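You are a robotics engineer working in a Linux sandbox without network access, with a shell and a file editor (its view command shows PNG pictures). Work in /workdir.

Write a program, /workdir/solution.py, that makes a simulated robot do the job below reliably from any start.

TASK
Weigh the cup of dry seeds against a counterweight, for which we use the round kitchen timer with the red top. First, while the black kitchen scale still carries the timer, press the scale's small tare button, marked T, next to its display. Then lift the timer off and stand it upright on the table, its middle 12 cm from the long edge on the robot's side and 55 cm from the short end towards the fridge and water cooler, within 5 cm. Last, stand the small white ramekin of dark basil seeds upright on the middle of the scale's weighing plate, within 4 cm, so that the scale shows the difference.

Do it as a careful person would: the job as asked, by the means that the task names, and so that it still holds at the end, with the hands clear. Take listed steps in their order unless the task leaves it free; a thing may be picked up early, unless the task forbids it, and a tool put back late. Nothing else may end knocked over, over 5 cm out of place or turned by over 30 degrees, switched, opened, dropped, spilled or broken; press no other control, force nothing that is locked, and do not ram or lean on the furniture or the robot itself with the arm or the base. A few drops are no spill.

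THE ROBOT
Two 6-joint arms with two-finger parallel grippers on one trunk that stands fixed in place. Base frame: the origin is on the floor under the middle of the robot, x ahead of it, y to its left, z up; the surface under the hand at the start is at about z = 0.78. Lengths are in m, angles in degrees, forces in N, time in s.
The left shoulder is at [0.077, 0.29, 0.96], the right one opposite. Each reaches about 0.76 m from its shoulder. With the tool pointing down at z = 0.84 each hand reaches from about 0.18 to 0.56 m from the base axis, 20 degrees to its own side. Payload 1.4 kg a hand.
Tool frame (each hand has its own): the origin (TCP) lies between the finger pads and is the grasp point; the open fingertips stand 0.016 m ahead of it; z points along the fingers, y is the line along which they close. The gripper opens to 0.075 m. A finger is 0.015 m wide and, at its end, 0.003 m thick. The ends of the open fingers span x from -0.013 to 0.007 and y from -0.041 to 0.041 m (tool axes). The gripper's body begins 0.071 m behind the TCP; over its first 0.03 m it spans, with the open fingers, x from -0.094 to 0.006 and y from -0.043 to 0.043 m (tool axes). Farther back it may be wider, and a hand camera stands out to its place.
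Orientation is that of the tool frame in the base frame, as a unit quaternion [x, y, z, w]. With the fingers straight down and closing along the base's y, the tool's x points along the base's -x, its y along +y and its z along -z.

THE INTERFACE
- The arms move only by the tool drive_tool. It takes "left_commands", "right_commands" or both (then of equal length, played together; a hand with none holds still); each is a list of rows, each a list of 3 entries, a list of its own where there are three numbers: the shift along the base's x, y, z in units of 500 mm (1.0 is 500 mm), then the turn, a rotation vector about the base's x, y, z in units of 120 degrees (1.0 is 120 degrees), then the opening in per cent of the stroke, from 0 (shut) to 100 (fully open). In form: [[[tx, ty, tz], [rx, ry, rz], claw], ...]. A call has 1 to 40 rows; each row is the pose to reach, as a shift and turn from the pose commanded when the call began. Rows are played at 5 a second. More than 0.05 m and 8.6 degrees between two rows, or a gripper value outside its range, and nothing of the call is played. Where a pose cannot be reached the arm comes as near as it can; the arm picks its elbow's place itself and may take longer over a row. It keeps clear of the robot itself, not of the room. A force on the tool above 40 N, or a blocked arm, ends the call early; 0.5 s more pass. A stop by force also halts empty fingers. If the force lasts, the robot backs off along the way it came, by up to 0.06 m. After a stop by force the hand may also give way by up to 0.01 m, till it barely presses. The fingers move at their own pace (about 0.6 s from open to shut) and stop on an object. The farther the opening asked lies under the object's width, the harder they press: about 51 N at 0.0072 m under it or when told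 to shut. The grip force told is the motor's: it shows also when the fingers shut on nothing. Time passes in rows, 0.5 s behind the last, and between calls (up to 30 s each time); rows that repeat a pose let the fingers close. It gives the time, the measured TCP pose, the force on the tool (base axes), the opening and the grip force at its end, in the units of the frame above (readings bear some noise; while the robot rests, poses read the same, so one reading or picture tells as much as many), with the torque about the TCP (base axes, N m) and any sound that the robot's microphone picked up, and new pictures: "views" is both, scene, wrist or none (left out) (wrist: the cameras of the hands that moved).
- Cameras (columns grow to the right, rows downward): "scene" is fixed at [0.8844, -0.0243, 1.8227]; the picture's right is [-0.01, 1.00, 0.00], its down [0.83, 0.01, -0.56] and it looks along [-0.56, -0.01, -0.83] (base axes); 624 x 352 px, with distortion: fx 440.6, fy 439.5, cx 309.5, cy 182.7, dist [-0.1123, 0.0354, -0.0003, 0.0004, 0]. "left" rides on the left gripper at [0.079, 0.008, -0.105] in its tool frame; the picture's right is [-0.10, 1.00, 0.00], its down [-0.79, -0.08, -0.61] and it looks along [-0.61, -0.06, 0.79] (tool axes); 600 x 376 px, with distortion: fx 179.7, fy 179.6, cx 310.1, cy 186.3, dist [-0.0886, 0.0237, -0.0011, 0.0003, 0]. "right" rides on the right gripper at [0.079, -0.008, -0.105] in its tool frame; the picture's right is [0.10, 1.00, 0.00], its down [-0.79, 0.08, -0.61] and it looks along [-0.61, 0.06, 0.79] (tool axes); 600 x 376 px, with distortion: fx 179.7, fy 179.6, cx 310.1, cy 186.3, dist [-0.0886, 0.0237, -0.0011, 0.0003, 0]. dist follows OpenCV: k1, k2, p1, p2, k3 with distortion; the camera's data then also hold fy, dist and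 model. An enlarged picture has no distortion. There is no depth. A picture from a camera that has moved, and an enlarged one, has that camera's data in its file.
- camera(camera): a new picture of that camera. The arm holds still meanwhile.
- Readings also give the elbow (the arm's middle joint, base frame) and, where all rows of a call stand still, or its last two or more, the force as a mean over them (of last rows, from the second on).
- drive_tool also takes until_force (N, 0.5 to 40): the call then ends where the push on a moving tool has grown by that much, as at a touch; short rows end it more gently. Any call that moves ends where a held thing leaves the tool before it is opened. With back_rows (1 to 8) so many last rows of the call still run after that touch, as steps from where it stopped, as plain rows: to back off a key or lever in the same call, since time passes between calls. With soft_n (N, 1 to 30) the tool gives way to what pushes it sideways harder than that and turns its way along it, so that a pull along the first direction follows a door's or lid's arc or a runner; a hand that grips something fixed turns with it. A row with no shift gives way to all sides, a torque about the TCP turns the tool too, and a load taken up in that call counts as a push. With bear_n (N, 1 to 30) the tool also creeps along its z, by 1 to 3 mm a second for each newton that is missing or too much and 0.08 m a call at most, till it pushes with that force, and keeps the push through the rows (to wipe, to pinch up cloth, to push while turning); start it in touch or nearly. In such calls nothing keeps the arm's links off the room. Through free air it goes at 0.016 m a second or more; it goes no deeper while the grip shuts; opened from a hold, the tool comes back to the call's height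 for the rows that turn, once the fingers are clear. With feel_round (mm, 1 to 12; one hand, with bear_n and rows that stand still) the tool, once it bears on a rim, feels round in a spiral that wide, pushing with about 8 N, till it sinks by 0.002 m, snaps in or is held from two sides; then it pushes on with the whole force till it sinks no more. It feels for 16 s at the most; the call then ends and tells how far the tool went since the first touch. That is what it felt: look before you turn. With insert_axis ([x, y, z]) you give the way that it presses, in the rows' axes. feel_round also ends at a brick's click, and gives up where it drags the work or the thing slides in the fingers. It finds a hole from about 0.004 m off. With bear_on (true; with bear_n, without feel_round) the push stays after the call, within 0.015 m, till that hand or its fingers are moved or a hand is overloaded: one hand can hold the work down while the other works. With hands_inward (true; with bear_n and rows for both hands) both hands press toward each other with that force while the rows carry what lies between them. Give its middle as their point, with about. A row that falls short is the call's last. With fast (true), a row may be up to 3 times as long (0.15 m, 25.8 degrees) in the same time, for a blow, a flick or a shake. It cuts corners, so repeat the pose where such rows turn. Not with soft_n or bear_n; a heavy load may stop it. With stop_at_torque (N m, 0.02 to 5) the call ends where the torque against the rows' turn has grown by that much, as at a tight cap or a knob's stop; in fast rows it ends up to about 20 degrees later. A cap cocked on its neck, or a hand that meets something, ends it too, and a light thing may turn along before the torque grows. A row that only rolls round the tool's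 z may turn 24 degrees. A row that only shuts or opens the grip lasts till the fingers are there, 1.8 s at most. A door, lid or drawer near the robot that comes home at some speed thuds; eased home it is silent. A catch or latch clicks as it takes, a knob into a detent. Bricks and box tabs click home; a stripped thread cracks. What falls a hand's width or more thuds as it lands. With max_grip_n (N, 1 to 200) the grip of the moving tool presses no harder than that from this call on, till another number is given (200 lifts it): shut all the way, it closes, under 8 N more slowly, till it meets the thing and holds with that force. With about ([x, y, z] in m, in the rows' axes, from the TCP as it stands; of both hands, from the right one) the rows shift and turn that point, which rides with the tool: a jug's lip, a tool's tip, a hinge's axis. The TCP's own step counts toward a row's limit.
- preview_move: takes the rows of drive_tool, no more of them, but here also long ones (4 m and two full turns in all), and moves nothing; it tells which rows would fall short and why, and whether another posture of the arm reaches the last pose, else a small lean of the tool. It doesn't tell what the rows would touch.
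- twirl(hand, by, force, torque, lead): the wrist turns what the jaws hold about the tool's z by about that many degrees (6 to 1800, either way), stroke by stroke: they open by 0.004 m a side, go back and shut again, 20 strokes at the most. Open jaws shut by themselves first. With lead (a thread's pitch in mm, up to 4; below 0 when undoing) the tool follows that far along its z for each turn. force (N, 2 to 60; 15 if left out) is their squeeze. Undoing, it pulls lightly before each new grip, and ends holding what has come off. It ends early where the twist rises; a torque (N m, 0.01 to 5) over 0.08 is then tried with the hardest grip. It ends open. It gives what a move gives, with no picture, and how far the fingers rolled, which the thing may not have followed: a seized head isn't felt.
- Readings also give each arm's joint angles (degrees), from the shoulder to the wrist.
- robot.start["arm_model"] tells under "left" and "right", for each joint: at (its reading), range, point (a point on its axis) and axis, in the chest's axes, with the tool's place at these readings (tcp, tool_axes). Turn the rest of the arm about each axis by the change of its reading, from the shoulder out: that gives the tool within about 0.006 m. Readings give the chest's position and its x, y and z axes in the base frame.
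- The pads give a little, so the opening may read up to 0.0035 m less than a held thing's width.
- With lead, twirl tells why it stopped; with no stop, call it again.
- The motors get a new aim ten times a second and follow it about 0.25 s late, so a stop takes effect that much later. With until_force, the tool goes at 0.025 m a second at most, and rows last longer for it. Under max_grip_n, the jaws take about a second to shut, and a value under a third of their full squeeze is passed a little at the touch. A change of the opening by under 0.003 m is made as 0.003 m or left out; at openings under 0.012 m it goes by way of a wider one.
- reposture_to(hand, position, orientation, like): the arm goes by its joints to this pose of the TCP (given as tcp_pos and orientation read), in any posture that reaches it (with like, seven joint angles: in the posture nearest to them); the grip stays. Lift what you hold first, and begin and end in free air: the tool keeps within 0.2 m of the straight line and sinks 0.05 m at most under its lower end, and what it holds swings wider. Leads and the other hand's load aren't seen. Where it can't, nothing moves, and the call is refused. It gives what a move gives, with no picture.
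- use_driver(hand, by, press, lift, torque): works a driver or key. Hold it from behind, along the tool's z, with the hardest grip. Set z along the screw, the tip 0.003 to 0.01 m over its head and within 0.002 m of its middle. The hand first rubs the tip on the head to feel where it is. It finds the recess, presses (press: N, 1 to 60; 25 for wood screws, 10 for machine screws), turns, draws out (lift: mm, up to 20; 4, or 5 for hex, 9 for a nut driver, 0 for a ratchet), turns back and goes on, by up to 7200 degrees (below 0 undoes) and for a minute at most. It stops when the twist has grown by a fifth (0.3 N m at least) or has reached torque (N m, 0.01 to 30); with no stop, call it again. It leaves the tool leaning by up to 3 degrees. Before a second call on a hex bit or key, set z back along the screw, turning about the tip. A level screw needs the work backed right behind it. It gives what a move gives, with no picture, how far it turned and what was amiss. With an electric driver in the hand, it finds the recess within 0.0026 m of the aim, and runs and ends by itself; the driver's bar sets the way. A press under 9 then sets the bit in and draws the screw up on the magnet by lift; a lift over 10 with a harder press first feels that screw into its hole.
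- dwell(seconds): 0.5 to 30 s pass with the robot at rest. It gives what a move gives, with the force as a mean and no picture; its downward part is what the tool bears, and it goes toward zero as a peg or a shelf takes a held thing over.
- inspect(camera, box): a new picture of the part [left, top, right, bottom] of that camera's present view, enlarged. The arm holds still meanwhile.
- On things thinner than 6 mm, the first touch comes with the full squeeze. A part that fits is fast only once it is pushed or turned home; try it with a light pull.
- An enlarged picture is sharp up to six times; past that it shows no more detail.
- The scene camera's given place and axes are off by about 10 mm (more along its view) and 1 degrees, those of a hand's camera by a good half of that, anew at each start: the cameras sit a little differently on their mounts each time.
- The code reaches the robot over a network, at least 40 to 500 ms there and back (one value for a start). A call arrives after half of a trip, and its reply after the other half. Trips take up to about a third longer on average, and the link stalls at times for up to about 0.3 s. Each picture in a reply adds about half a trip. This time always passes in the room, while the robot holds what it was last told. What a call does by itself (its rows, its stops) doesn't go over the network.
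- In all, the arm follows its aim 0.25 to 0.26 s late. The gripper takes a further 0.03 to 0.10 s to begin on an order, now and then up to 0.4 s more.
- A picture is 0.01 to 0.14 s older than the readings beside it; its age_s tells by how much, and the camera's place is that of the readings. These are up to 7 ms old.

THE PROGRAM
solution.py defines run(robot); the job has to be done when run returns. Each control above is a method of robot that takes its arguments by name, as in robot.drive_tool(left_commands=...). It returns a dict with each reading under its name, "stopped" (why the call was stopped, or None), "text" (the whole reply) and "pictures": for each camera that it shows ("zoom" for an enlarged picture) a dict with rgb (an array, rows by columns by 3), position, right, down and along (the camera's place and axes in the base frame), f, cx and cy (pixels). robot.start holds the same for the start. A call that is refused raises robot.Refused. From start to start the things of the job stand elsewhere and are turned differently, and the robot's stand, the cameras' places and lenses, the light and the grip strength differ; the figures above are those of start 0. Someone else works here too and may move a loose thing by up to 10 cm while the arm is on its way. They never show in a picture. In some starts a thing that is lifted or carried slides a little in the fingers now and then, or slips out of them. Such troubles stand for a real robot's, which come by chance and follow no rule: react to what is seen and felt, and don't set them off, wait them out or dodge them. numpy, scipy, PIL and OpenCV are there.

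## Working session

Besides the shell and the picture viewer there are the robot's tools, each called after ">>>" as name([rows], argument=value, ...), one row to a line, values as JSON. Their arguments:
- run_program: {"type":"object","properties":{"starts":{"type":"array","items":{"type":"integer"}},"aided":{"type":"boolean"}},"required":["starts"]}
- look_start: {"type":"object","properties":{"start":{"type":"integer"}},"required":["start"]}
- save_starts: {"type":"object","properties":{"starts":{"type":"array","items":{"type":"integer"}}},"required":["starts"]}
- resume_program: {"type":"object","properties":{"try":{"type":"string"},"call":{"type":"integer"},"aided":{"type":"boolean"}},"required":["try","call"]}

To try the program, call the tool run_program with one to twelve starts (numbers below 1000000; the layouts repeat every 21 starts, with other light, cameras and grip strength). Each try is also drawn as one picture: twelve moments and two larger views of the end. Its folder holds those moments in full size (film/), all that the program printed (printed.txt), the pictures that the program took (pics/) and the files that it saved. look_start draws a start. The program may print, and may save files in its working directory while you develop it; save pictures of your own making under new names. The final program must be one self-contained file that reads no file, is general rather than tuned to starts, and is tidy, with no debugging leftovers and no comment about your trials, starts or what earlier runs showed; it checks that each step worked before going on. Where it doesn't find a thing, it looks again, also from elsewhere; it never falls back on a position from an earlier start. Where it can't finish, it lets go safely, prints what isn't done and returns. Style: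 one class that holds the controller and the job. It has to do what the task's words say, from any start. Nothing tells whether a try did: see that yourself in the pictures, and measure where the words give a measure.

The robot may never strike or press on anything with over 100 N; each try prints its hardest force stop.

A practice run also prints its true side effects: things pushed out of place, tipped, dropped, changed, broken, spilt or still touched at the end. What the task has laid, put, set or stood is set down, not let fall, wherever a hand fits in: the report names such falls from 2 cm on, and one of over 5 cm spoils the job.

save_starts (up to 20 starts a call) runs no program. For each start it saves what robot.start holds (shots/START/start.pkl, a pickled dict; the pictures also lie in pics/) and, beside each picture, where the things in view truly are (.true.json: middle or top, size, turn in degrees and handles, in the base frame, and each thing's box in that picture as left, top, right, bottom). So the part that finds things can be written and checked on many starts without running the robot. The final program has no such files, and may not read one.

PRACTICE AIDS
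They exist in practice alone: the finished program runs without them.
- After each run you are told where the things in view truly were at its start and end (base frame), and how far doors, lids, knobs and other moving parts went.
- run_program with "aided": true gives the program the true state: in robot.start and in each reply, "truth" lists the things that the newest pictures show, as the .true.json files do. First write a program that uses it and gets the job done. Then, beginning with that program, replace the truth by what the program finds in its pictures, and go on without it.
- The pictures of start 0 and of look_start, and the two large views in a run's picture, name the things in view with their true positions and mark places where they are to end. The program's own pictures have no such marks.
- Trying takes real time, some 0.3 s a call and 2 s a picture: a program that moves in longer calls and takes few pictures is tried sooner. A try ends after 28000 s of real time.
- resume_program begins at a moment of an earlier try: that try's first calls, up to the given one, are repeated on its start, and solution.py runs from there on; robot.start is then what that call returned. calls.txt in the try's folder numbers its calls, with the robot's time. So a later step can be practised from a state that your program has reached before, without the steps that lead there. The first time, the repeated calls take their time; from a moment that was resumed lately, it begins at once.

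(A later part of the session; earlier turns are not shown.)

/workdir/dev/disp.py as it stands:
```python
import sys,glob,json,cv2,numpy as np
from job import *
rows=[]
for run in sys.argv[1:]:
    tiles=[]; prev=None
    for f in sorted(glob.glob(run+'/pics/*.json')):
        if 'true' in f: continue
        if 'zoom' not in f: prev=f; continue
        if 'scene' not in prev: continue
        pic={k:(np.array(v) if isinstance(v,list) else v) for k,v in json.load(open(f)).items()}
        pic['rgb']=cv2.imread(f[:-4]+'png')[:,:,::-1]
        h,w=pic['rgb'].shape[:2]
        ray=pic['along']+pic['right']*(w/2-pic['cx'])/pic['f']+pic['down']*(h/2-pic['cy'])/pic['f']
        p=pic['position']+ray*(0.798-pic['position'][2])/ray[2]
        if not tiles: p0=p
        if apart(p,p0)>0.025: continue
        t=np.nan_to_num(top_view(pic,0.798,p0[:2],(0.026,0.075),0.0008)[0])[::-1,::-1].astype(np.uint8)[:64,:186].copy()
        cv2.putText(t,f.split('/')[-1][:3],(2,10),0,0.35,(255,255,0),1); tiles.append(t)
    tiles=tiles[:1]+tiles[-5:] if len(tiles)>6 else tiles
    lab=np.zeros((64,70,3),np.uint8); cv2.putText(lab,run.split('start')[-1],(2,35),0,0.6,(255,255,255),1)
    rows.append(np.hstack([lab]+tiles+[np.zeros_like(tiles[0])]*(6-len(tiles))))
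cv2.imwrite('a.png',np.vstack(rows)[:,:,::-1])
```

```bash
cd /workdir; cat -n dev/job.py | sed -n 1,430p
```

```text
     1	"""Tare the kitchen scale under the timer, stand the timer on the table, put the ramekin on the scale.
     2	
     3	Things are picked out in top views of the camera pictures and then measured by fitting their
     4	outlines to enlarged pictures. A pose is [x, y, z, tilt about x, tilt about y, yaw] in m and rad.
     5	"""
     6	from itertools import chain
     7	
     8	import cv2
     9	import numpy as np
    10	from scipy.optimize import least_squares
    11	from scipy.spatial.transform import Rotation
    12	
    13	HANDS = ("left", "right")
    14	UP = np.array([0.0, 0.0, 1.0])
    15	FINGERS_DOWN = Rotation.from_matrix(np.diag([-1.0, 1.0, -1.0]))
    16	TABLE_Z = 0.78
    17	WORK_MIDDLE, WORK_HALF = (0.45, 0.0), (0.3, 0.55)
    18	CELL = 0.002                                    # size of a top view's pixel
    19	
    20	GOAL_FROM_EDGE, GOAL_FROM_END = 0.12, 0.55
    21	TOLERANCE = 0.022
    22	
    23	# The scale's frame: origin in the middle of the display, x towards the plate.
    24	SCALE_HEIGHT = 0.018
    25	SCALE_LOW, SCALE_HIGH = np.array([-0.024, -0.085]), np.array([0.196, 0.085])
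    26	DISPLAY_HALF = (0.012, 0.03)
    27	BUTTON = np.array([0.0, -0.055, 0.003])
    28	PLATE_MIDDLE = np.array([0.104, 0.0, 0.0])
    29	
    30	# Points in the tool's frame.
    31	TIP = np.array([0.004, 0.0, 0.0155])
    32	PAD = np.array([-0.005, 0.0, 0.0])
    33	GRIPPER = np.array([[x, side * y, z] for x, y, z in ((0.009, 0.048, 0.02), (0.007, 0.06, -0.07), (-0.07, 0.08, -0.06))
    34	                    for side in (-1, 1)])
    35	
    36	# A hand looks over the table from its lookout, and waits at its side, out of the scene camera's way.
    37	LOOKOUTS = {"left": np.array([0.28, 0.42, 1.02]), "right": np.array([0.28, -0.42, 1.02])}
    38	SIDES = {"left": np.array([0.07, 0.55, 1.01]), "right": np.array([0.07, -0.55, 1.01])}
    39	OTHER_VIEWS = ([0, 0, 0], [0.04, -0.03, -0.01], [0.01, -0.07, -0.01], [0.04, -0.14, -0.03], [0.03, 0.03, -0.01],
    40	               [0.04, 0.12, -0.03])
    41	TRAVEL_Z = 0.915                                # the fingertips pass over the timer on the scale
    42	WRIST_REACH = 0.515
    43	CARRY_CLEARANCE = 0.016
    44	EMPTY = 0.0004                                  # the opening of fingers that are shut on nothing
    45	LEAN_LIMIT = 0.14                               # a greater seeming tilt is the thing's, not the hand's
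    46	TILT_LIMIT = 0.95                               # a thing that leans more can't be taken from above
    47	
    48	STEPS = {"scale": "pressing the tare button", "timer": "standing the timer at its place on the table",
    49	         "ramekin": "standing the ramekin on the middle of the plate"}
    50	
    51	
    52	# ---------------------------------------------------------------- geometry
    53	
    54	def tilt_of(pose):
    55	    return Rotation.from_rotvec([pose[3], pose[4], 0.0])
    56	
    57	
    58	def rotation_of(pose):
    59	    return tilt_of(pose) * Rotation.from_rotvec([0.0, 0.0, pose[5]])
    60	
    61	
    62	def placed(pose, points):
    63	    return rotation_of(pose).apply(points) + pose[:3]
    64	
    65	
    66	def tilted(pose, tilt, pivot):
    67	    """The pose after a small tilt about a point."""
    68	    return np.r_[pivot + tilt.apply(pose[:3] - pivot), (tilt * tilt_of(pose)).as_rotvec()[:2], pose[5]]
    69	
    70	
    71	def apart(one, other):
    72	    """The level distance between two places."""
    73	    return np.linalg.norm(one[:2] - other[:2])
    74	
    75	
    76	def along_axis(pose, point, z):
    77	    """The place at height z on the line through a point along a thing's axis."""
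    78	    axis = tilt_of(pose).apply(UP)
    79	    return point + axis * (z - point[2]) / axis[2]
    80	
    81	
    82	def lathe(profile):
    83	    """Points of a round body, from (radius, height) pairs."""
    84	    angles = np.linspace(0, 2 * np.pi, 90, endpoint=False)
    85	    return np.vstack([np.column_stack([r * np.cos(angles), r * np.sin(angles), np.full(90, z)])
    86	                      for r, z in profile])
    87	
    88	
    89	def project(pic, points):
    90	    """Pixels at which a picture shows the points."""
    91	    axes = Rotation.from_matrix(np.column_stack([pic["right"], pic["down"], pic["along"]]))
    92	    local = (np.asarray(points, float) - pic["position"]) @ axes.as_matrix()
    93	    depth = np.maximum(local[..., 2], 1e-3)
    94	    x, y = local[..., 0] / depth, local[..., 1] / depth
    95	    k1, k2, p1, p2, k3 = pic.get("dist", np.zeros(5))
    96	    r2 = np.minimum(x * x + y * y, 9.0)
    97	    gain = 1 + r2 * (k1 + r2 * (k2 + r2 * k3))
    98	    u = x * gain + 2 * p1 * x * y + p2 * (r2 + 2 * x * x)
    99	    v = y * gain + p1 * (r2 + 2 * y * y) + 2 * p2 * x * y
   100	    return np.stack([pic["cx"] + pic["f"] * u, pic["cy"] + pic.get("fy", pic["f"]) * v], -1)
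   101	
   102	
   103	def in_frame(pic, rotation, origin):
   104	    """The same picture, with its camera given in another frame."""
   105	    back = rotation.inv()
   106	    axes = {key: back.apply(pic[key]) for key in ("right", "down", "along")}
   107	    return {**pic, **axes, "position": back.apply(pic["position"] - origin)}
   108	
   109	
   110	def own_view(pose, pic):
   111	    """The picture in the frame of the thing that has this pose."""
   112	    return in_frame(pic, rotation_of(pose), pose[:3])
   113	
   114	
   115	def sample(image, pixels):
   116	    """Image values at a grid of pixels; NaN outside the image."""
   117	    pixels = np.clip(pixels, -1e4, 1e4).astype(np.float32)
   118	    return cv2.remap(image.astype(np.float32), pixels[..., 0], pixels[..., 1], cv2.INTER_LINEAR,
   119	                     borderMode=cv2.BORDER_CONSTANT, borderValue=(np.nan,) * 3)
   120	
   121	
   122	def top_view(pic, z, middle, half, cell=CELL):
   123	    """The picture as seen from above at height z (rows along x), and each pixel's place."""
   124	    xs, ys = (m + np.arange(-h, h, cell) for m, h in zip(middle, half))
   125	    places = np.stack(np.broadcast_arrays(xs[:, None], ys[None, :], z), -1)
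   126	    return sample(pic["rgb"], project(pic, places)), places
   127	
   128	
   129	# ---------------------------------------------------------------- picking things out
   130	
   131	def beside(image, offsets):
   132	    """For each (x, y) offset, the top view's value that far from every pixel."""
   133	    return np.array([cv2.warpAffine(image, np.float32([[1, 0, -y / CELL], [0, 1, -x / CELL]]),
   134	                                    image.shape[::-1], borderValue=np.nan) for x, y in offsets])
   135	
   136	
   137	def ring(radius, count):
   138	    angles = np.linspace(0, 2 * np.pi, count, endpoint=False)
   139	    return radius * np.column_stack([np.cos(angles), np.sin(angles)])
   140	
   141	
   142	def lightness(top, blur):
   143	    return cv2.GaussianBlur(np.log(top.mean(-1) + 15), (0, 0), blur / CELL)
   144	
   145	
   146	def timer_score(top):
   147	    """High in the middle of a pure red disc."""
   148	    r, g, b = np.moveaxis(top, -1, 0)
   149	    red = cv2.GaussianBlur((r - g - 2 * np.maximum(g - b, 0)) / (r + 30), (0, 0), 1.5)
   150	    red = np.maximum(np.nan_to_num(red), 0)
   151	    inside, outside = (np.nan_to_num(beside(red, ring(r, 16))).mean(0) for r in (0.022, 0.04))
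   152	    return inside - outside, np.zeros(red.shape)
   153	
   154	
   155	def ramekin_score(top):
   156	    """High in the middle of a thin white ring."""
   157	    light = lightness(top, 0.0012)
   158	    scores = []
   159	    for size in (0.94, 1.0, 1.06):
   160	        inner, rim, outer = (beside(light, ring(size * r, 24)) for r in (0.034, 0.0425, 0.05))
   161	        contrast = np.clip(rim - inner, -0.3, 0.4) + np.clip(rim - outer, -0.3, 0.3)
   162	        scores.append(np.nan_to_num(contrast).mean(0))
   163	    return np.max(scores, 0), np.zeros(light.shape)
   164	
   165	
   166	def scale_score(top):
   167	    """High on a light rectangle in a dark frame with a dark plate next to it; also its yaw."""
   168	    light = lightness(top, 0.002)
   169	    display = [(x, y) for x in (-0.0085, 0.0085) for y in (-0.024, 0, 0.024)]
   170	    frame = [(x, y) for x in (-0.018, 0.018) for y in (-0.02, 0.02)] + [(0, -0.038), (0, 0.038)]
   171	    plate = [(x, y) for x in (0.05, 0.11, 0.17) for y in (-0.065, 0.065)]
   172	    yaws = np.radians(np.arange(-180, 180, 10))
   173	    scores = []
   174	    for yaw in yaws:
   175	        turn = np.array([[np.cos(yaw), np.sin(yaw)], [-np.sin(yaw), np.cos(yaw)]])
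   176	        lit = np.sort(beside(light, display @ turn), 0)[1]
   177	        framed = lit - np.sort(beside(light, frame @ turn), 0)[-2]
   178	        on_plate = np.nan_to_num(lit - beside(light, plate @ turn), nan=0.5).mean(0)
   179	        scores.append(np.nan_to_num(framed) + 0.5 * on_plate)
   180	    return np.max(scores, 0), yaws[np.argmax(scores, 0)]
   181	
   182	
   183	# An outline is the convex hull of its points, with the colour that is stronger inside it.
   184	# "mark" is the height of what the score looks for, "least" the lowest score worth a closer look.
   185	DISPLAY = np.array([[x, y, 0.0] for x in (-1, 1) for y in (-1, 1)]) * [*DISPLAY_HALF, 0]
   186	TIMER_TOP = lathe([(0.0197 + 0.0113 * np.cos(a), 0.0515 + 0.0094 * np.sin(a)) for a in np.linspace(0, np.pi / 2, 8)])
   187	RAMEKIN_BODY = lathe([(0.0424, 0.002), (0.0448, 0.045), (0.0438, 0.046)])
   188	RAMEKIN_MOUTH = lathe([(0.0405, 0.0456)])
   189	THINGS = {
   190	    "scale": {
   191	        "outlines": [(DISPLAY, "glow")], "score": scale_score, "least": 0.6,
   192	        "z": TABLE_Z + SCALE_HEIGHT, "mark": 0.0, "height": 0.0, "radius": 0.06},
   193	    "timer": {
   194	        "outlines": [(TIMER_TOP, "red")], "score": timer_score, "least": 0.12,
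   195	        "z": TABLE_Z + SCALE_HEIGHT / 2, "mark": 0.056, "height": 0.061, "radius": 0.031,
   196	        "opening": 100, "held": (0.054, 0.068), "hover": 0.064},
   197	    "ramekin": {
   198	        "outlines": [(RAMEKIN_BODY, "light"), (RAMEKIN_MOUTH, "dark")], "score": ramekin_score, "least": 0.25,
   199	        "z": TABLE_Z + SCALE_HEIGHT / 2, "mark": 0.046, "height": 0.046, "radius": 0.045,
   200	        "opening": 40, "held": (EMPTY, 0.016), "hover": 0.038},
   201	}
   202	
   203	
   204	def candidates(pic, thing, middle, half):
   205	    """Rough poses of the likeliest places of a thing in a picture, the best first."""
   206	    top, places = top_view(pic, thing["z"] + thing["mark"], middle, half)
   207	    score, yaw = thing["score"](top)
   208	    for _ in range(3):
   209	        best = np.unravel_index(np.argmax(score), score.shape)
   210	        if score[best] < thing["least"]:
   211	            return
   212	        yield np.array([*places[best][:2], thing["z"], 0.0, 0.0, yaw[best]])
   213	        score[np.linalg.norm(places - places[best], axis=-1) < 0.04] = 0
   214	
   215	
   216	# ---------------------------------------------------------------- measuring things
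   217	
   218	# How far a pose may differ from its guess, in place and tilt; the yaw of a round thing isn't sought.
   219	ROUGH = (0.03, 0.03, 0.02, 0.05, 0.05)
   220	CLOSE = (0.002, 0.002, 0.002, 0.01, 0.01)
   221	LEANING = (0.03, 0.03, 0.02, 0.3, 0.3)
   222	SLIDING = (0.001, 0.001, 0.01, 0.005, 0.005)
   223	ROUND = 1e-4
   224	
   225	
   226	def colour_image(rgb, colour, per_metre):
   227	    rgb = rgb.astype(np.float32)
   228	    if colour == "red":
   229	        image = rgb[..., 0] - rgb[..., 1:].max(-1)
   230	    elif colour == "glow":                      # lettering filled in; in linear light, blur doesn't widen the patch
   231	        brush = np.ones((2 * round(0.0015 * per_metre) + 1,) * 2, np.uint8)
   232	        image = cv2.morphologyEx(175 * (rgb.mean(-1) / 255) ** 2.2, cv2.MORPH_CLOSE, brush)
   233	    else:
   234	        image = rgb.mean(-1) * (1 if colour == "light" else -1)
   235	    return cv2.GaussianBlur(image, (0, 0), 1.0)
   236	
   237	
   238	def trace_outline(pic, image, pose, body, reach, count=72):
   239	    """Points of a body's outline, their normals in the picture and the edge pixels found near them."""
   240	    pixels = project(pic, placed(pose, body)).astype(np.float32)
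   241	    hull = cv2.convexHull(pixels, returnPoints=False)[:, 0]
   242	    hull = np.append(hull, hull[0])
   243	    sides = np.diff(pixels[hull], axis=0).astype(float)
   244	    way = np.r_[0, np.cumsum(np.linalg.norm(sides, axis=1))]
   245	    stations = (np.arange(count) + 0.5) * way[-1] / count
   246	    points = np.column_stack([np.interp(stations, way, body[hull, k]) for k in range(3)])
   247	    normals = sides[np.searchsorted(way, stations) - 1][:, ::-1] * [1, -1]
   248	    normals /= np.linalg.norm(normals, axis=1, keepdims=True)
   249	
   250	    pixels = project(pic, placed(pose, points))
   251	    steps = np.arange(-reach - 1, reach + 1.01, 0.5)
   252	    values = sample(image, pixels[:, None] + steps[:, None] * normals[:, None])
   253	    fall, steps = np.nan_to_num(values[:, :-2] - values[:, 2:]), steps[1:-1]
   254	    best = np.argmax(fall * (1 - 0.5 * (steps / reach) ** 2), axis=1)
   255	    weights = np.maximum(fall, 0) ** 4 * (np.abs(steps - steps[best, None]) < 1.01) + 1e-9
   256	    edges = pixels + ((weights * steps).sum(1) / weights.sum(1))[:, None] * normals
   257	    clear = fall[np.arange(count), best] > 3
   258	    return points[clear], normals[clear], edges[clear], np.full(count, 1 / count)[clear]
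   259	
   260	
   261	def fit_outlines(pic, outlines, guess, spread):
   262	    """The pose within about the spread of the guess that lays the outlines on the picture's edges,
   263	    and the share of them that match. Unless that is high at once, the search begins anew round the guess.
   264	    """
   265	    per_metre = pic["f"] / max((guess[:3] - pic["position"]) @ pic["along"], 0.03)
   266	    images = [colour_image(pic["rgb"], colour, per_metre) for _, colour in outlines]
   267	    noise = max(0.5, 0.0003 * per_metre)
   268	
   269	    def settle(pose):
   270	        for reach in (0.007, 0.004, 0.002, 0.001, 0.001):
   271	            reach = max(2, round(reach * per_metre))
   272	            traced = [trace_outline(pic, image, pose, body, reach) for (body, _), image in zip(outlines, images)]
   273	            points, normals, edges, shares = (np.concatenate(part) for part in zip(*traced))
   274	            if len(points) < 12:
   275	                return pose, 0.0
   276	
   277	            def miss(trial):
   278	                return ((project(pic, placed(trial, points)) - edges) * normals).sum(1)
   279	
   280	            def cost(trial):
   281	                off = miss(trial) / max(noise, reach / 4)
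   282	                return np.r_[0.7 * np.sign(off) * np.sqrt(np.log1p(off * off)), (trial - guess) / spread]
   283	
   284	            pose = least_squares(cost, pose, x_scale=spread, max_nfev=12).x
   285	        return pose, shares[np.abs(miss(pose)) < 2 * noise].sum() / len(outlines)
   286	
   287	    best = settle(guess)
   288	    for shift in ring(min(0.007, spread[0]), 6):
   289	        if best[1] > 0.9:
   290	            break
   291	        best = max(best, settle(guess + [*shift, 0, 0, 0, 0]), key=lambda result: result[1])
   292	    return best
   293	
   294	
   295	def fit_leaning(pic, thing, guess):
   296	    """Good fits of a round thing that leans to some side, as it does on the scale's edge."""
   297	    for tilt in ring(0.45, 5):
   298	        leaning = tilted(guess, Rotation.from_rotvec([*tilt, 0.0]), guess[:3] + thing["mark"] * UP)
   299	        pose, share = fit_outlines(pic, thing["outlines"], leaning, np.r_[LEANING, ROUND])
   300	        if share > 0.85 and LEAN_LIMIT < tilt_of(pose).magnitude() < TILT_LIMIT:
   301	            yield pose, share
   302	
   303	
   304	def finger_outlines(width):
   305	    """The ends of both fingers in the tool's frame."""
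   306	    sections = ((0.0155, (0.0055, -0.006), 0.0026), (-0.0086, (0.0072, -0.0257), 0.0058))
   307	    finger = np.array([[x, width / 2 + y, z] for z, xs, thick in sections for x in xs for y in (0, thick)])
   308	    return [(finger * [1, side, 1], "dark") for side in (-1, 1)]
   309	
   310	
   311	def shows_mark(pic):
   312	    """Whether the button, in a picture given in the scale's frame, bears a light T."""
   313	    patch = top_view(pic, BUTTON[2], BUTTON[:2], (0.009, 0.009), 0.0004)[0].mean(-1)
   314	    letter = np.zeros((33, 33), np.float32)
   315	    letter[5:28, 14:19] = letter[23:28, 7:26] = 1
   316	    match = cv2.matchTemplate(np.nan_to_num(patch), cv2.GaussianBlur(letter, (0, 0), 1.2), cv2.TM_CCOEFF_NORMED)
   317	    return bool(match.max() > 0.6)
   318	
   319	
   320	def reads_zero(pic):
   321	    """Whether the display, in a picture given in the scale's frame, shows a lone 0 before its unit."""
   322	    half = np.array(DISPLAY_HALF) - 0.001
   323	    grey = top_view(pic, 0.0, (0, 0), half, 0.0002)[0].mean(-1)[::-1, ::-1]
   324	    if not np.isfinite(grey).all():
   325	        return False
   326	    grey = cv2.GaussianBlur(grey, (0, 0), 1.0)
   327	    ink = grey < 0.65 * cv2.morphologyEx(grey, cv2.MORPH_CLOSE, np.ones((25, 25), np.uint8))
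   328	    _, labels, stats, _ = cv2.connectedComponentsWithStats(ink.astype(np.uint8))
   329	    glyphs = sorted((k for k in range(1, len(stats)) if stats[k, cv2.CC_STAT_AREA] > 80),
   330	                    key=lambda k: stats[k, cv2.CC_STAT_LEFT])
   331	    if len(glyphs) != 2:
   332	        return False
   333	    _, _, gaps, _ = cv2.connectedComponentsWithStats(np.pad(labels != glyphs[0], 1, constant_values=True)
   334	                                                     .astype(np.uint8), connectivity=4)
   335	    return bool((gaps[2:, cv2.CC_STAT_HEIGHT] > 0.55 * stats[glyphs[0], cv2.CC_STAT_HEIGHT]).any())
   336	
   337	
   338	def line_strength(pic, origin, angle, offsets, stretches):
   339	    """How sharply the colour changes over parallel level lines, in the weakest of their stretches.
   340	
   341	    The lines run at the angle and lie the offsets to the left of the origin. A gradual change, as at
   342	    the edge of a shadow, cancels out.
   343	    """
   344	    ahead, left = Rotation.from_rotvec(angle * UP).apply([[1, 0, 0], [0, 1, 0]])
   345	    stations = np.array([np.linspace(*stretch, 41) for stretch in stretches])
   346	    places = origin + offsets[:, None, None] * left + stations.reshape(-1, 1) * ahead
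   347	    colours = np.log(sample(pic["rgb"], project(pic, places)) + 8)
   348	    steps = colours[2:] - colours[:-2]
   349	    steps = np.nan_to_num(steps[4:-4] - (steps[:-8] + steps[8:]) / 2).reshape(-1, *stations.shape, 3)
   350	    return np.pad(np.linalg.norm(np.median(steps, 2), axis=-1).min(1), 5)
   351	
   352	
   353	def first_edge(pic, origin, angle, slack, offsets, stretches, share):
   354	    """The first clear line, going out through the offsets: a point on it and its angle, or None.
   355	
   356	    A clear line has at least the given share of the strongest one's strength.
   357	    """
   358	    angles = angle + np.radians(np.arange(-slack, slack + 0.1, 0.25))
   359	    strength = np.array([line_strength(pic, origin, a, offsets, stretches) for a in angles])
   360	    clear = np.flatnonzero(strength.max(0) > max(0.1, share * strength.max()))
   361	    if not len(clear):
   362	        return None
   363	    strength = strength[:, :clear[0] + 20]
   364	    turn, step = np.unravel_index(np.argmax(strength), strength.shape)
   365	    return origin + Rotation.from_rotvec(angles[turn] * UP).apply([0, offsets[step], 0]), angles[turn]
   366	
   367	
   368	def timer_goal(pic, facing):
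   369	    """The timer's place, from the table's near edge and left end, or None.
   370	
   371	    Picture and result are in the scale's frame; facing is the direction of the robot's x in it.
   372	    """
   373	    near = first_edge(pic, PLATE_MIDDLE - SCALE_HEIGHT * UP, facing + np.pi / 2, 12,
   374	                      np.arange(0.1, 0.45, CELL), [(0.13, 0.55)], 0.33)
   375	    if near is None:
   376	        return None
   377	    inward = near[1] - np.pi / 2
   378	    end = first_edge(pic, near[0], inward, 3, np.arange(0.2, 1.1, CELL), [(0.015, 0.09), (0.09, 0.24)], 0.8)
   379	    if end is None:
   380	        return None
   381	    to_corner = np.linalg.norm(end[0] - near[0])
   382	    return near[0] + Rotation.from_rotvec(inward * UP).apply([GOAL_FROM_EDGE, to_corner - GOAL_FROM_END, 0])
   383	
   384	
   385	# ---------------------------------------------------------------- the job
   386	
   387	class Trouble(Exception):
   388	    """A step didn't work out."""
   389	
   390	
   391	class WeighingJob:
   392	    """Drives both arms through the three steps, checking each with the cameras."""
   393	
   394	    def __init__(self, robot):
   395	        self.robot = robot
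   396	        self.readings = robot.start
   397	        self.opening = dict.fromkeys(HANDS, 100)
   398	        self.mounts = {}                # each hand camera's error, as the fingers' pose in the tool's frame
   399	        self.lean = dict.fromkeys(HANDS, Rotation.identity())   # how tilted level things look to a hand
   400	        self.scene_error = np.zeros(3)  # how far off the scene camera sees things
   401	        self.poses = {}                 # where each thing was last seen, in the base frame
   402	        self.load = None                # the hand that holds a thing, that thing and where it was taken
   403	        self.undone = set(STEPS)
   404	
   405	    # ------------------------------------------------------------ moving
   406	
   407	    def position(self, hand):
   408	        return np.array(self.readings[f"{hand}_tcp_pos"])
   409	
   410	    def orientation(self, hand):
   411	        return Rotation.from_quat(self.readings[f"{hand}_orientation"])
   412	
   413	    def clicked(self):
   414	        return "click" in str(self.readings.get("heard"))
   415	
   416	    def play(self, hand, shifts, turns, **options):
   417	        """Play rows of shifts and rotation vectors; returns why they were stopped, or None."""
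   418	        rows = [[(shift / 0.5).tolist(), (np.degrees(turn) / 120).tolist(), self.opening[hand]]
   419	                for shift, turn in zip(shifts, turns)]
   420	        self.readings = self.robot.drive_tool(**{f"{hand}_commands": rows}, **options)
   421	        if self.clicked():                      # any press of the T button voids an earlier tare
   422	            self.undone.add("scale")
   423	        return self.readings["stopped"]
   424	
   425	    def drive(self, hand, position, orientation, step=0.03, **options):
   426	        """One straight move with a soft start and end; returns why it was stopped, or None."""
   427	        shift = position - self.position(hand)
   428	        turn = (orientation * self.orientation(hand).inv()).as_rotvec()
   429	        count = max(np.linalg.norm(shift) / step, np.degrees(np.linalg.norm(turn)) / 5)
   430	        count = int(np.clip(np.ceil(count), 2, 40))
```

```bash
cd /workdir; cat -n dev/job.py | sed -n 430,900p
```

```text
   430	        count = int(np.clip(np.ceil(count), 2, 40))
   431	        shares = (1 - np.cos(np.pi * np.arange(1, count + 1) / count))[:, None] / 2
   432	        return self.play(hand, shares * shift, shares * turn, **options)
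   433	
   434	    def move(self, hand, position, orientation, tolerance, step=0.03):
   435	        """Go to a pose through free air and take up what the soft joints leave."""
   436	        for _ in range(4):
   437	            if (np.linalg.norm(position - self.position(hand)) < tolerance
   438	                    and (orientation * self.orientation(hand).inv()).magnitude() < 10 * tolerance):
   439	                return
   440	            stopped = self.drive(hand, position, orientation, step)
   441	            if stopped:
   442	                raise Trouble(f"the {hand} hand was {stopped}")
   443	
   444	    def grip(self, hand, opening):
   445	        if opening != self.opening[hand]:
   446	            self.opening[hand] = opening
   447	            self.play(hand, np.zeros((3, 3)), np.zeros((3, 3)))
   448	
   449	    def rise(self, hand):
   450	        position = self.position(hand)
   451	        if position[2] < TRAVEL_Z - 0.015:
   452	            self.move(hand, np.r_[position[:2], TRAVEL_Z], self.orientation(hand), 0.012, 0.015)
   453	
   454	    def park(self, hand, shift=(0, 0, 0)):
   455	        self.rise(hand)
   456	        self.move(hand, LOOKOUTS[hand] + shift, FINGERS_DOWN, 0.015)
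   457	
   458	    def clear_hands(self):
   459	        for hand, side in SIDES.items():
   460	            if apart(self.position(hand), side) > 0.04:
   461	                self.park(hand)
   462	                self.move(hand, side, self.stance(hand, side, 0), 0.025)
   463	
   464	    def shoulder(self, hand):
   465	        """The arm's upright axis, at the height of its shoulder."""
   466	        joint = self.robot.start["arm_model"][hand]["point"][0]
   467	        return np.array(self.robot.start["chest position"]) + [joint[0], joint[1], 0.0]
   468	
   469	    def stance(self, hand, spot, slant):
   470	        """Fingers down, slanted away from the shoulder and closing across the arm."""
   471	        out = spot[:2] - self.shoulder(hand)[:2]
   472	        return Rotation.from_euler("ZY", [np.arctan2(out[1], out[0]), -np.radians(slant)]) * FINGERS_DOWN
   473	
   474	    def choose_hand(self, spots, attempt):
   475	        """The hand nearer to the spots, and a slant that reaches them; it differs between attempts."""
   476	        hand = min(HANDS, key=lambda h: max(apart(spot, self.shoulder(h)) for spot in spots))
   477	        arm = self.robot.start["arm_model"][hand]
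   478	        wrist = np.array(arm["tool_axes"]) @ (np.array(arm["point"][4]) - arm["tcp"])
   479	        for slant in range(25 + 5 * (attempt % 3), 41):
   480	            wrists = [np.r_[spot[:2], TRAVEL_Z] + self.stance(hand, spot, slant).apply(wrist) for spot in spots]
   481	            if np.linalg.norm(wrists - self.shoulder(hand), axis=1).max() < WRIST_REACH:
   482	                break
   483	        return hand, slant
   484	
   485	    # ------------------------------------------------------------ seeing
   486	
   487	    def corrected(self, camera, pic):
   488	        """A picture with the known errors of its camera's place taken out."""
   489	        if camera == "scene":
   490	            return in_frame(pic, Rotation.identity(), self.scene_error)
   491	        if camera not in self.mounts:
   492	            return pic
   493	        tool, origin = self.orientation(camera), self.position(camera)
   494	        error = tool * rotation_of(self.mounts[camera]) * tool.inv()
   495	        return in_frame(pic, error, origin + tool.apply(self.mounts[camera][:3]) - error.apply(origin))
   496	
   497	    def picture(self, camera):
   498	        if camera == "scene":
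   499	            self.clear_hands()
   500	        return self.corrected(camera, self.robot.camera(camera=camera)["pictures"][camera])
   501	
   502	    def without_gripper(self, hand, pic):
   503	        """A hand's picture with its own fingers blanked out."""
   504	        pixels = project(pic, self.position(hand) + self.orientation(hand).apply(GRIPPER))
   505	        hull = cv2.convexHull(pixels.astype(np.int32))
   506	        return {**pic, "rgb": cv2.fillConvexPoly(pic["rgb"].astype(np.float32), hull, (np.nan,) * 3)}
   507	
   508	    def enlarge(self, camera, wide, points):
   509	        """An enlarged picture of the part of a wide one that shows the points."""
   510	        pixels, size = project(wide, points), np.array(wide["rgb"].shape[1::-1])
   511	        low = np.clip(pixels.min(0), 0, size - 40)
   512	        high = np.clip(pixels.max(0), low + 40, size)
   513	        reply = self.robot.inspect(camera=camera, box=[int(v) for v in (*low, *high)])
   514	        return self.corrected(camera, reply["pictures"]["zoom"])
   515	
   516	    def calibrate(self, hand):
   517	        """Measure how a hand's camera sits, by the open fingers that it shows."""
   518	        for shift in OTHER_VIEWS:
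   519	            self.park(hand, shift)
   520	            tool, origin = self.orientation(hand), self.position(hand)
   521	            span = tool.apply([[x, y, 0.01] for x in (-0.035, 0.025) for y in (-0.06, 0.06)]) + origin
   522	            pic = in_frame(self.enlarge(hand, self.picture(hand), span), tool, origin)
   523	            mount, share = fit_outlines(pic, finger_outlines(self.readings[f"{hand}_width"]),
   524	                                        np.zeros(6), np.repeat([0.006, 0.012], 3))
   525	            if share > 0.52:
   526	                self.mounts[hand] = mount
   527	                return
   528	        raise Trouble(f"the {hand} camera doesn't show its fingers")
   529	
   530	    def measure(self, camera, name, wide, guess, spread, least, may_lean=False):
   531	        """A thing's pose near the guess as the camera sees it, and the enlarged picture.
   532	
   533	        None, unless the least share of its outline matches and a scale has its T button.
   534	        """
   535	        thing = THINGS[name]
   536	        span = lathe([(thing["radius"] + 0.02, z) for z in (0.0, 1.15 * thing["height"])])
   537	        close = self.enlarge(camera, wide, placed(guess, span))
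   538	        pose, share = fit_outlines(close, thing["outlines"], guess, np.r_[spread, 0.2 if name == "scale" else ROUND])
   539	        if may_lean and share < 0.9:
   540	            pose, share = max([(pose, share), *fit_leaning(close, thing, guess)], key=lambda fit: fit[1])
   541	        if share < least or tilt_of(pose).magnitude() > TILT_LIMIT:
   542	            return None
   543	        for way_round in (pose, pose + [0, 0, 0, 0, 0, np.pi]):
   544	            if name != "scale" or shows_mark(own_view(way_round, close)):
   545	                return way_round, close
   546	        return None
   547	
   548	    def search(self, camera, name, wide, area=(WORK_MIDDLE, WORK_HALF)):
   549	        """Measure the first of a picture's likely places that shows the thing."""
   550	        for guess in candidates(wide, THINGS[name], *area):
   551	            seen = self.measure(camera, name, wide, guess, ROUGH, 0.77, may_lean=name != "scale")
   552	            if seen:
   553	                return seen
   554	        return None
   555	
   556	    def search_near(self, hand, name):
   557	        return self.search(hand, name, self.picture(hand), (self.poses[name][:2], (0.15, 0.15)))
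   558	
   559	    def follow(self, hand, name, spread=ROUGH, least=0.68):
   560	        """Measure a thing where the hand's camera should see it."""
   561	        guess = tilted(self.poses[name], self.lean[hand], self.position(hand))
   562	        return self.measure(hand, name, self.picture(hand), guess, spread, least)
   563	
   564	    def remember(self, camera, name, pose, standing=True):
   565	        """Keep a sighting. A standing thing is level, so a small seeming tilt is the hand's own."""
   566	        if camera in HANDS:
   567	            if standing and (tilt_of(pose) * self.lean[camera].inv()).magnitude() < LEAN_LIMIT:
   568	                self.lean[camera] = tilt_of(pose)
   569	            pose = tilted(pose, self.lean[camera].inv(), self.position(camera))
   570	        elif tilt_of(pose).magnitude() < LEAN_LIMIT:
   571	            pose = pose * [1, 1, 1, 0, 0, 1]
   572	        self.poses[name] = pose
   573	
   574	    def hand_views(self):
   575	        """Bring one hand's camera after the other to several places over the table."""
   576	        for hand in HANDS:
   577	            for shift in OTHER_VIEWS:
   578	                self.park(hand, shift)
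   579	                yield hand
   580	            self.clear_hands()
   581	
   582	    def glance(self, camera, name):
   583	        """Search one camera's picture for a thing; returns whether it was seen."""
   584	        seen = self.search(camera, name, self.picture(camera))
   585	        if seen:
   586	            self.remember(camera, name, seen[0])
   587	        return bool(seen)
   588	
   589	    def find(self, name):
   590	        """Search the table for a thing, with the scene camera and, failing that, with the hands'."""
   591	        for camera in chain(["scene"], self.hand_views(), ["scene"]):
   592	            if self.glance(camera, name):
   593	                return self.poses[name]
   594	        raise Trouble(f"the {name} isn't to be seen standing")
   595	
   596	    def on_scale(self, spot, margin=0.0):
   597	        local = rotation_of(self.poses["scale"]).inv().apply(spot[:3] - self.poses["scale"][:3])[:2]
   598	        return bool(np.linalg.norm(local - np.clip(local, SCALE_LOW, SCALE_HIGH)) <= margin)
   599	
   600	    # ------------------------------------------------------------ handling things
   601	
   602	    def aim(self, hand, name, slant):
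   603	        """The hand's pose that puts its tips on the button, or its pads on the thing."""
   604	        pose = self.poses[name]
   605	        if name == "scale":
   606	            reach, contact = Rotation.from_rotvec(pose[5] * UP).apply(BUTTON), TIP
   607	        elif name == "timer":                   # the fingertips have to stay above the scale's edge and button
   608	            beside_scale = self.on_scale(pose, 0.05) and not self.on_scale(pose)
   609	            beside_button = apart(pose, placed(self.poses["scale"], BUTTON)) < 0.065
   610	            reach, contact = (0.042 if beside_scale or beside_button else 0.029) * UP, PAD
   611	        else:
   612	            outward = self.stance(hand, pose, slant).apply([0, 1 if hand == "left" else -1, 0])
   613	            reach, contact = 0.0423 * outward + 0.038 * UP, PAD
   614	        spot = pose[:3] + tilt_of(pose).apply(reach)
   615	        stance = tilt_of(pose) * self.stance(hand, spot, slant)
   616	        return spot - stance.apply(contact), self.lean[hand] * stance
   617	
   618	    def off_line(self, hand, name, slant):
   619	        """How far the hand is from the line along which it comes down on a thing."""
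   620	        position = self.position(hand)
   621	        return apart(along_axis(self.poses[name], self.aim(hand, name, slant)[0], position[2]), position)
   622	
   623	    def home_in(self, hand, name, slant, heights):
   624	        """Come down over a thing through these heights, looking at each; ends lined up at the last."""
   625	        self.park(hand)
   626	        level = -1
   627	        for _ in range(12):
   628	            target, orientation = self.aim(hand, name, slant)
   629	            if self.off_line(hand, name, slant) > 0.02:
   630	                level = -1
   631	                self.rise(hand)
   632	            if level < 0:
   633	                self.move(hand, along_axis(self.poses[name], target, TRAVEL_Z), orientation, 0.008)
   634	                seen = self.search_near(hand, name) or self.follow(hand, name)
   635	            else:
   636	                self.move(hand, along_axis(self.poses[name], target, target[2] + heights[level]), orientation, 0.003)
   637	                seen = self.follow(hand, name) or self.search_near(hand, name)
   638	            if not seen:
   639	                raise Trouble(f"the {name} isn't where it was")
   640	            self.remember(hand, name, seen[0])
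   641	            off = self.off_line(hand, name, slant)
   642	            if level == len(heights) - 1 and off < 0.003:
   643	                return
   644	            if off < (0.02 if level < 0 else 0.008):
   645	                level = min(level + 1, len(heights) - 1)
   646	        raise Trouble(f"the hand couldn't be lined up with the {name}")
   647	
   648	    def holds(self, hand, name):
   649	        low, high = THINGS[name]["held"]
   650	        return low < self.readings[f"{hand}_width"] < high and self.readings[f"{hand}_grasp_force"] > 10
   651	
   652	    def pick(self, hand, name, slant):
   653	        """Take hold of a thing where it stands."""
   654	        self.grip(hand, THINGS[name]["opening"])
   655	        self.home_in(hand, name, slant, [THINGS[name]["hover"]])
   656	        for force in (12, 15, 18, 21, 24):      # the joints' friction alone can end a gentle move
   657	            self.drive(hand, *self.aim(hand, name, slant), 0.008, until_force=force)
   658	            seen = self.follow(hand, name, CLOSE, 0.38)
   659	            if not seen:
   660	                raise Trouble(f"the {name} isn't where it was")
   661	            self.remember(hand, name, seen[0], standing=False)
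   662	            off = np.linalg.norm(self.aim(hand, name, slant)[0] - self.position(hand))
   663	            if off < 0.005 or self.off_line(hand, name, slant) > 0.012:
   664	                break
   665	        if off > 0.009:
   666	            raise Trouble(f"the fingers didn't get round the {name}")
   667	        self.grip(hand, 0)
   668	        self.load = hand, name, self.position(hand)
   669	        if not self.holds(hand, name):
   670	            raise Trouble(f"the fingers shut without the {name}")
   671	
   672	    def route(self, name, goal):
   673	        """Places for the thing's base on its way to the goal, just clear of what lies under it."""
   674	        start, radius = self.poses[name], THINGS[name]["radius"]
   675	        other = "timer" if name == "ramekin" else "ramekin"
   676	        tilt = tilt_of(start).magnitude()
   677	        table = start[2] - (radius * np.sin(tilt) if tilt > LEAN_LIMIT else SCALE_HEIGHT * self.on_scale(start, 0.015))
   678	        corners, height = [], 0.0
   679	        for spot in np.linspace(start[:3], goal, 41):
   680	            under = SCALE_HEIGHT * self.on_scale(spot, radius + 0.03)
   681	            if apart(spot, self.poses[other]) < radius + THINGS[other]["radius"] + 0.01:
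   682	                under = THINGS[other]["height"] + SCALE_HEIGHT * self.on_scale(self.poses[other], 0.015)
   683	            need = table + under + CARRY_CLEARANCE
   684	            if need > height:
   685	                if corners and apart(spot, corners[-1]) > 0.02:
   686	                    corners += [np.r_[spot[:2], height], np.r_[spot[:2], need]]
   687	                else:
   688	                    corners[-1:] = [np.r_[(corners[-1] if corners else spot)[:2], need]]
   689	                height = need
   690	        return corners + [np.r_[goal[:2], height]]
   691	
   692	    def hanging(self, hand, name, upright, guess, spread):
   693	        """The held thing's pose, and how well it matches, in a frame that is level when the tool is upright."""
   694	        pic = in_frame(self.picture(hand), self.orientation(hand) * upright.inv(), self.position(hand))
   695	        return fit_outlines(pic, THINGS[name]["outlines"], guess, np.r_[spread, ROUND])
   696	
   697	    def carry(self, hand, name, slant, goal):
   698	        """Carry the held thing low to just over the goal, watching that it doesn't slide in the fingers."""
   699	        pose, lean = self.poses[name], self.lean[hand]
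   700	        upright = (lean * tilt_of(pose)).inv() * self.orientation(hand)
   701	        base = tilt_of(pose).inv().apply(pose[:3] - self.position(hand))
   702	        taken, match = self.hanging(hand, name, upright, np.r_[base, 0, 0, 0], CLOSE)
   703	        for count, corner in enumerate(self.route(name, goal)):
   704	            if count:
   705	                now, share = self.hanging(hand, name, upright, taken, SLIDING)
   706	                if taken[2] - now[2] > 0.007 or share < 0.55 * match:
   707	                    raise Trouble(f"the {name} has slid in the fingers")
   708	            turn = self.stance(hand, corner, slant) * self.stance(hand, pose, slant).inv()
   709	            self.move(hand, corner - turn.apply(base), turn * lean * upright, 0.005, 0.012)
   710	            if not self.holds(hand, name):
   711	                raise Trouble(f"the {name} slipped out of the fingers")
   712	
   713	    def touch_down(self, hand):
   714	        """Lower what is held till the hand stops following; returns False if nothing is there to bear it.
   715	
   716	        The joints' friction may hold the hand back for the first two steps.
   717	        """
   718	        for count in range(30):
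   719	            before = self.position(hand)
   720	            if self.readings[f"{hand}_width"] <= EMPTY:
   721	                return True
   722	            if before[2] < TABLE_Z:
   723	                break
   724	            self.drive(hand, before - 0.01 * UP, self.orientation(hand), 0.004)
   725	            if count >= 2 and before[2] - self.position(hand)[2] < 0.003:
   726	                self.drive(hand, self.position(hand) + 0.01 * UP, self.orientation(hand))
   727	                return True
   728	        return False
   729	
   730	    def set_down(self):
   731	        """Stand whatever is held on what lies under it, or else where it was taken, and let go."""
   732	        if self.load:
   733	            hand, name, taken_at = self.load
   734	            if not self.touch_down(hand):
   735	                self.rise(hand)
   736	                self.move(hand, np.r_[taken_at[:2], TRAVEL_Z], self.orientation(hand), 0.008, 0.012)
   737	                self.touch_down(hand)
   738	            self.grip(hand, THINGS[name]["opening"])
   739	            self.load = None
   740	
   741	    def bring(self, name, goal, attempt):
   742	        """Stand a thing at the goal. A small offset between where it was seen and taken is the arm's own."""
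   743	        self.undone.add(name)
   744	        self.clear_hands()
   745	        seen = self.poses[name]
   746	        hand, slant = self.choose_hand([seen, goal], attempt)
   747	        self.pick(hand, name, slant)
   748	        if apart(self.poses[name], seen) < 0.03:
   749	            goal = goal + self.poses[name][:3] - seen[:3]
   750	        self.carry(hand, name, slant, goal)
   751	        self.set_down()
   752	
   753	    # ------------------------------------------------------------ the steps
   754	
   755	    def press_tare(self, attempt):
   756	        """Press the T button with shut fingertips; returns whether it took."""
   757	        hand, slant = self.choose_hand([placed(self.poses["scale"], BUTTON)], attempt)
   758	        force = min(10 + 4 * attempt, 28)
   759	        self.clear_hands()
   760	        self.grip(hand, 0)
   761	        self.home_in(hand, "scale", slant, [0.035, 0.01])
   762	        target, orientation = self.aim(hand, "scale", slant)
   763	        self.drive(hand, target - (0.01 + 0.0015 * force) * UP, orientation, 0.003, until_force=force)
   764	        clicked = self.clicked()
   765	        self.move(hand, target + 0.04 * UP, orientation, 0.01)
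   766	        self.readings = self.robot.dwell(seconds=2)
   767	        near, far = self.follow(hand, "scale"), self.search("scene", "scale", self.picture("scene"))
   768	        if far and apart(far[0], self.poses["scale"]) < 0.06:
   769	            self.scene_error += far[0][:3] - self.poses["scale"][:3]
   770	        # Where the display can't be read after several presses, the button's click has to do.
   771	        return any(seen and reads_zero(own_view(*seen)) for seen in (near, far)) or (clicked and attempt > 2)
   772	
   773	    def tare(self, attempt):
   774	        """Zero the scale while it carries the timer, which must leave display and button free."""
   775	        self.glance("scene", "scale")
   776	        if self.on_scale(self.find("ramekin")):
   777	            raise Trouble("the ramekin is on the scale before the tare")
   778	        scale, timer = self.poses["scale"], self.find("timer")
   779	        if not self.on_scale(timer) or min(apart(timer, scale), apart(timer, placed(scale, BUTTON))) < 0.06:
   780	            self.bring("timer", placed(scale, PLATE_MIDDLE), attempt)
   781	            return False
   782	        if not self.press_tare(attempt):
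   783	            raise Trouble("the display doesn't show zero")
   784	        self.glance("scene", "scale")
   785	        if not self.on_scale(self.find("timer")):
   786	            raise Trouble("the timer has left the scale")
   787	        self.undone.remove("scale")
   788	        return True
   789	
   790	    def goal_from(self, hand):
   791	        """The timer's place in the base frame as a hand now sees it, or None. The display levels the view."""
   792	        wide = self.picture(hand)
   793	        seen = self.search(hand, "scale", wide, (self.poses["scale"][:2], (0.15, 0.15)))
   794	        goal = timer_goal(own_view(seen[0], self.without_gripper(hand, wide)), -seen[0][5]) if seen else None
   795	        return None if goal is None else placed(self.poses["scale"], goal)
   796	
   797	    def measure_goal(self):
   798	        """The timer's place on the table, from two views that agree or from the only one that shows it."""
   799	        goals = []
   800	        for hand in self.hand_views():
   801	            goal = self.goal_from(hand)
   802	            if goal is not None and not self.on_scale(goal, THINGS["timer"]["radius"]):
   803	                for earlier in goals:
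   804	                    if apart(earlier, goal) < 0.02:
   805	                        return (earlier + goal) / 2
   806	                goals.append(goal)
   807	        if len(goals) != 1:
   808	            raise Trouble("the table's edges don't show one free place for the timer")
   809	        return goals[0]
   810	
   811	    def place(self, name, goal, attempt):
   812	        """Whether a thing is seen standing at its goal; if not, it is brought there."""
   813	        pose = self.find(name)
   814	        if apart(pose, goal) < TOLERANCE and tilt_of(pose).magnitude() < LEAN_LIMIT:
   815	            self.undone.discard(name)
   816	            return True
   817	        self.bring(name, goal, attempt)
   818	        return False
   819	
   820	    def arrange(self, spot, attempt):
   821	        """With the tare still good, stand the timer at the spot and then the ramekin on the plate."""
   822	        return (("scale" not in self.undone or self.tare(attempt))
   823	                and self.place("timer", spot, attempt)
   824	                and self.place("ramekin", placed(self.find("scale"), PLATE_MIDDLE), attempt))
   825	
   826	    def persist(self, step, attempts):
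   827	        """Repeat a step, each time with empty hands, till it reports that all is done."""
   828	        troubles = 0
   829	        for _ in range(attempts):
   830	            try:
   831	                if step(troubles):
   832	                    return
   833	            except Trouble as trouble:
   834	                print(f"Looking again: {trouble}.")
   835	                troubles += 1
   836	                self.set_down()
   837	        raise Trouble("it didn't work in several attempts")
   838	
   839	    def give_up(self, trouble):
   840	        print(f"Giving up: {trouble}.")
   841	        for name in STEPS:
   842	            if name in self.undone:
   843	                print(f"Not done: {STEPS[name]}.")
   844	        for way_out in (self.set_down, self.clear_hands):
   845	            try:
   846	                way_out()
   847	            except (Trouble, self.robot.Refused) as hindrance:
   848	                print(f"The hands couldn't be cleared: {hindrance}.")
   849	                return
   850	
   851	    def run(self):
   852	        try:
   853	            for hand in HANDS:
   854	                self.calibrate(hand)
   855	            self.find("scale")
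   856	            self.persist(self.tare, 8)
   857	            spot = self.measure_goal()
   858	            self.persist(lambda attempt: self.arrange(spot, attempt), 16)
   859	            self.clear_hands()
   860	            print("Done: the scale is tared, the timer stands at its place and the ramekin on the plate.")
   861	        except (Trouble, self.robot.Refused) as trouble:
   862	            self.give_up(trouble)
   863	
   864	
   865	def run(robot):
   866	    WeighingJob(robot).run()
```

```bash
cd /workdir/dev; python3 disp.py ../runs/017_start*; for s in 2113 3007; do echo == $s; grep -n -i "click\|reads_zero" ../runs/017_start$s/trace.txt | cut -c1-200; done
```

```text
== 2113
20:29 t36.2 press_tare<tare r d[-1.3 0.1 -35.8] p[0.2899 -0.0266 0.8245] F[2.8 1.5 2.3] w0.0000 g39 ti[0.403 0.02 0.815] t0 me[0.468 -0.248 0.803] t0 TOUCH ['heard: click']
26:38 scene press_tare<tare scale [0.2995 0.0165 0.7822] [-0.8 -0.8 0.4] q1.00 guess [0.306 0.0 0.798] shows_mark=True reads_zero=True
== 3007
23:32 t37.4 press_tare<tare r d[0.9 -0.1 -34.0] p[0.3962 -0.0316 0.8206] F[-0.6 -0.2 2.0] w0.0000 g40 ti[0.503 0.02 0.815] t0 me[0.41 -0.161 0.803] t0 TOUCH ['heard: click']
30:42 scene press_tare<tare scale [0.3988 0.0239 0.7978] [-0.3 0.3 -0.2] q1.00 guess [0.396 0.026 0.798] shows_mark=True reads_zero=True
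```

View /workdir/dev/a.png

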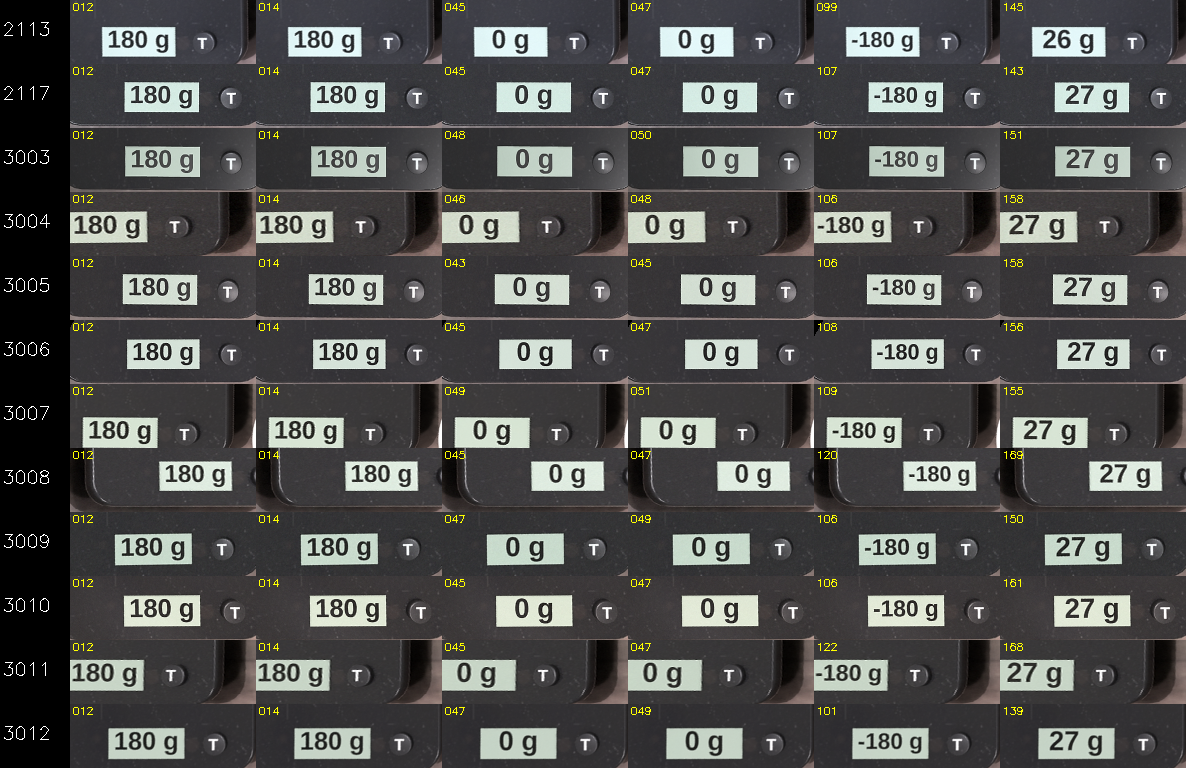

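```bash
cd /workdir; cp dev/job.py solution.py; python3 -c "import ast;ast.parse(open('solution.py').read())"; grep -n "open(\|truth\|imwrite\|import " solution.py; md5sum solution.py
```

```text
6:from itertools import chain
8:import cv2
9:import numpy as np
10:from scipy.optimize import least_squares
11:from scipy.spatial.transform import Rotation
619b57851a7a839a032a8de3eed225be  solution.py
```

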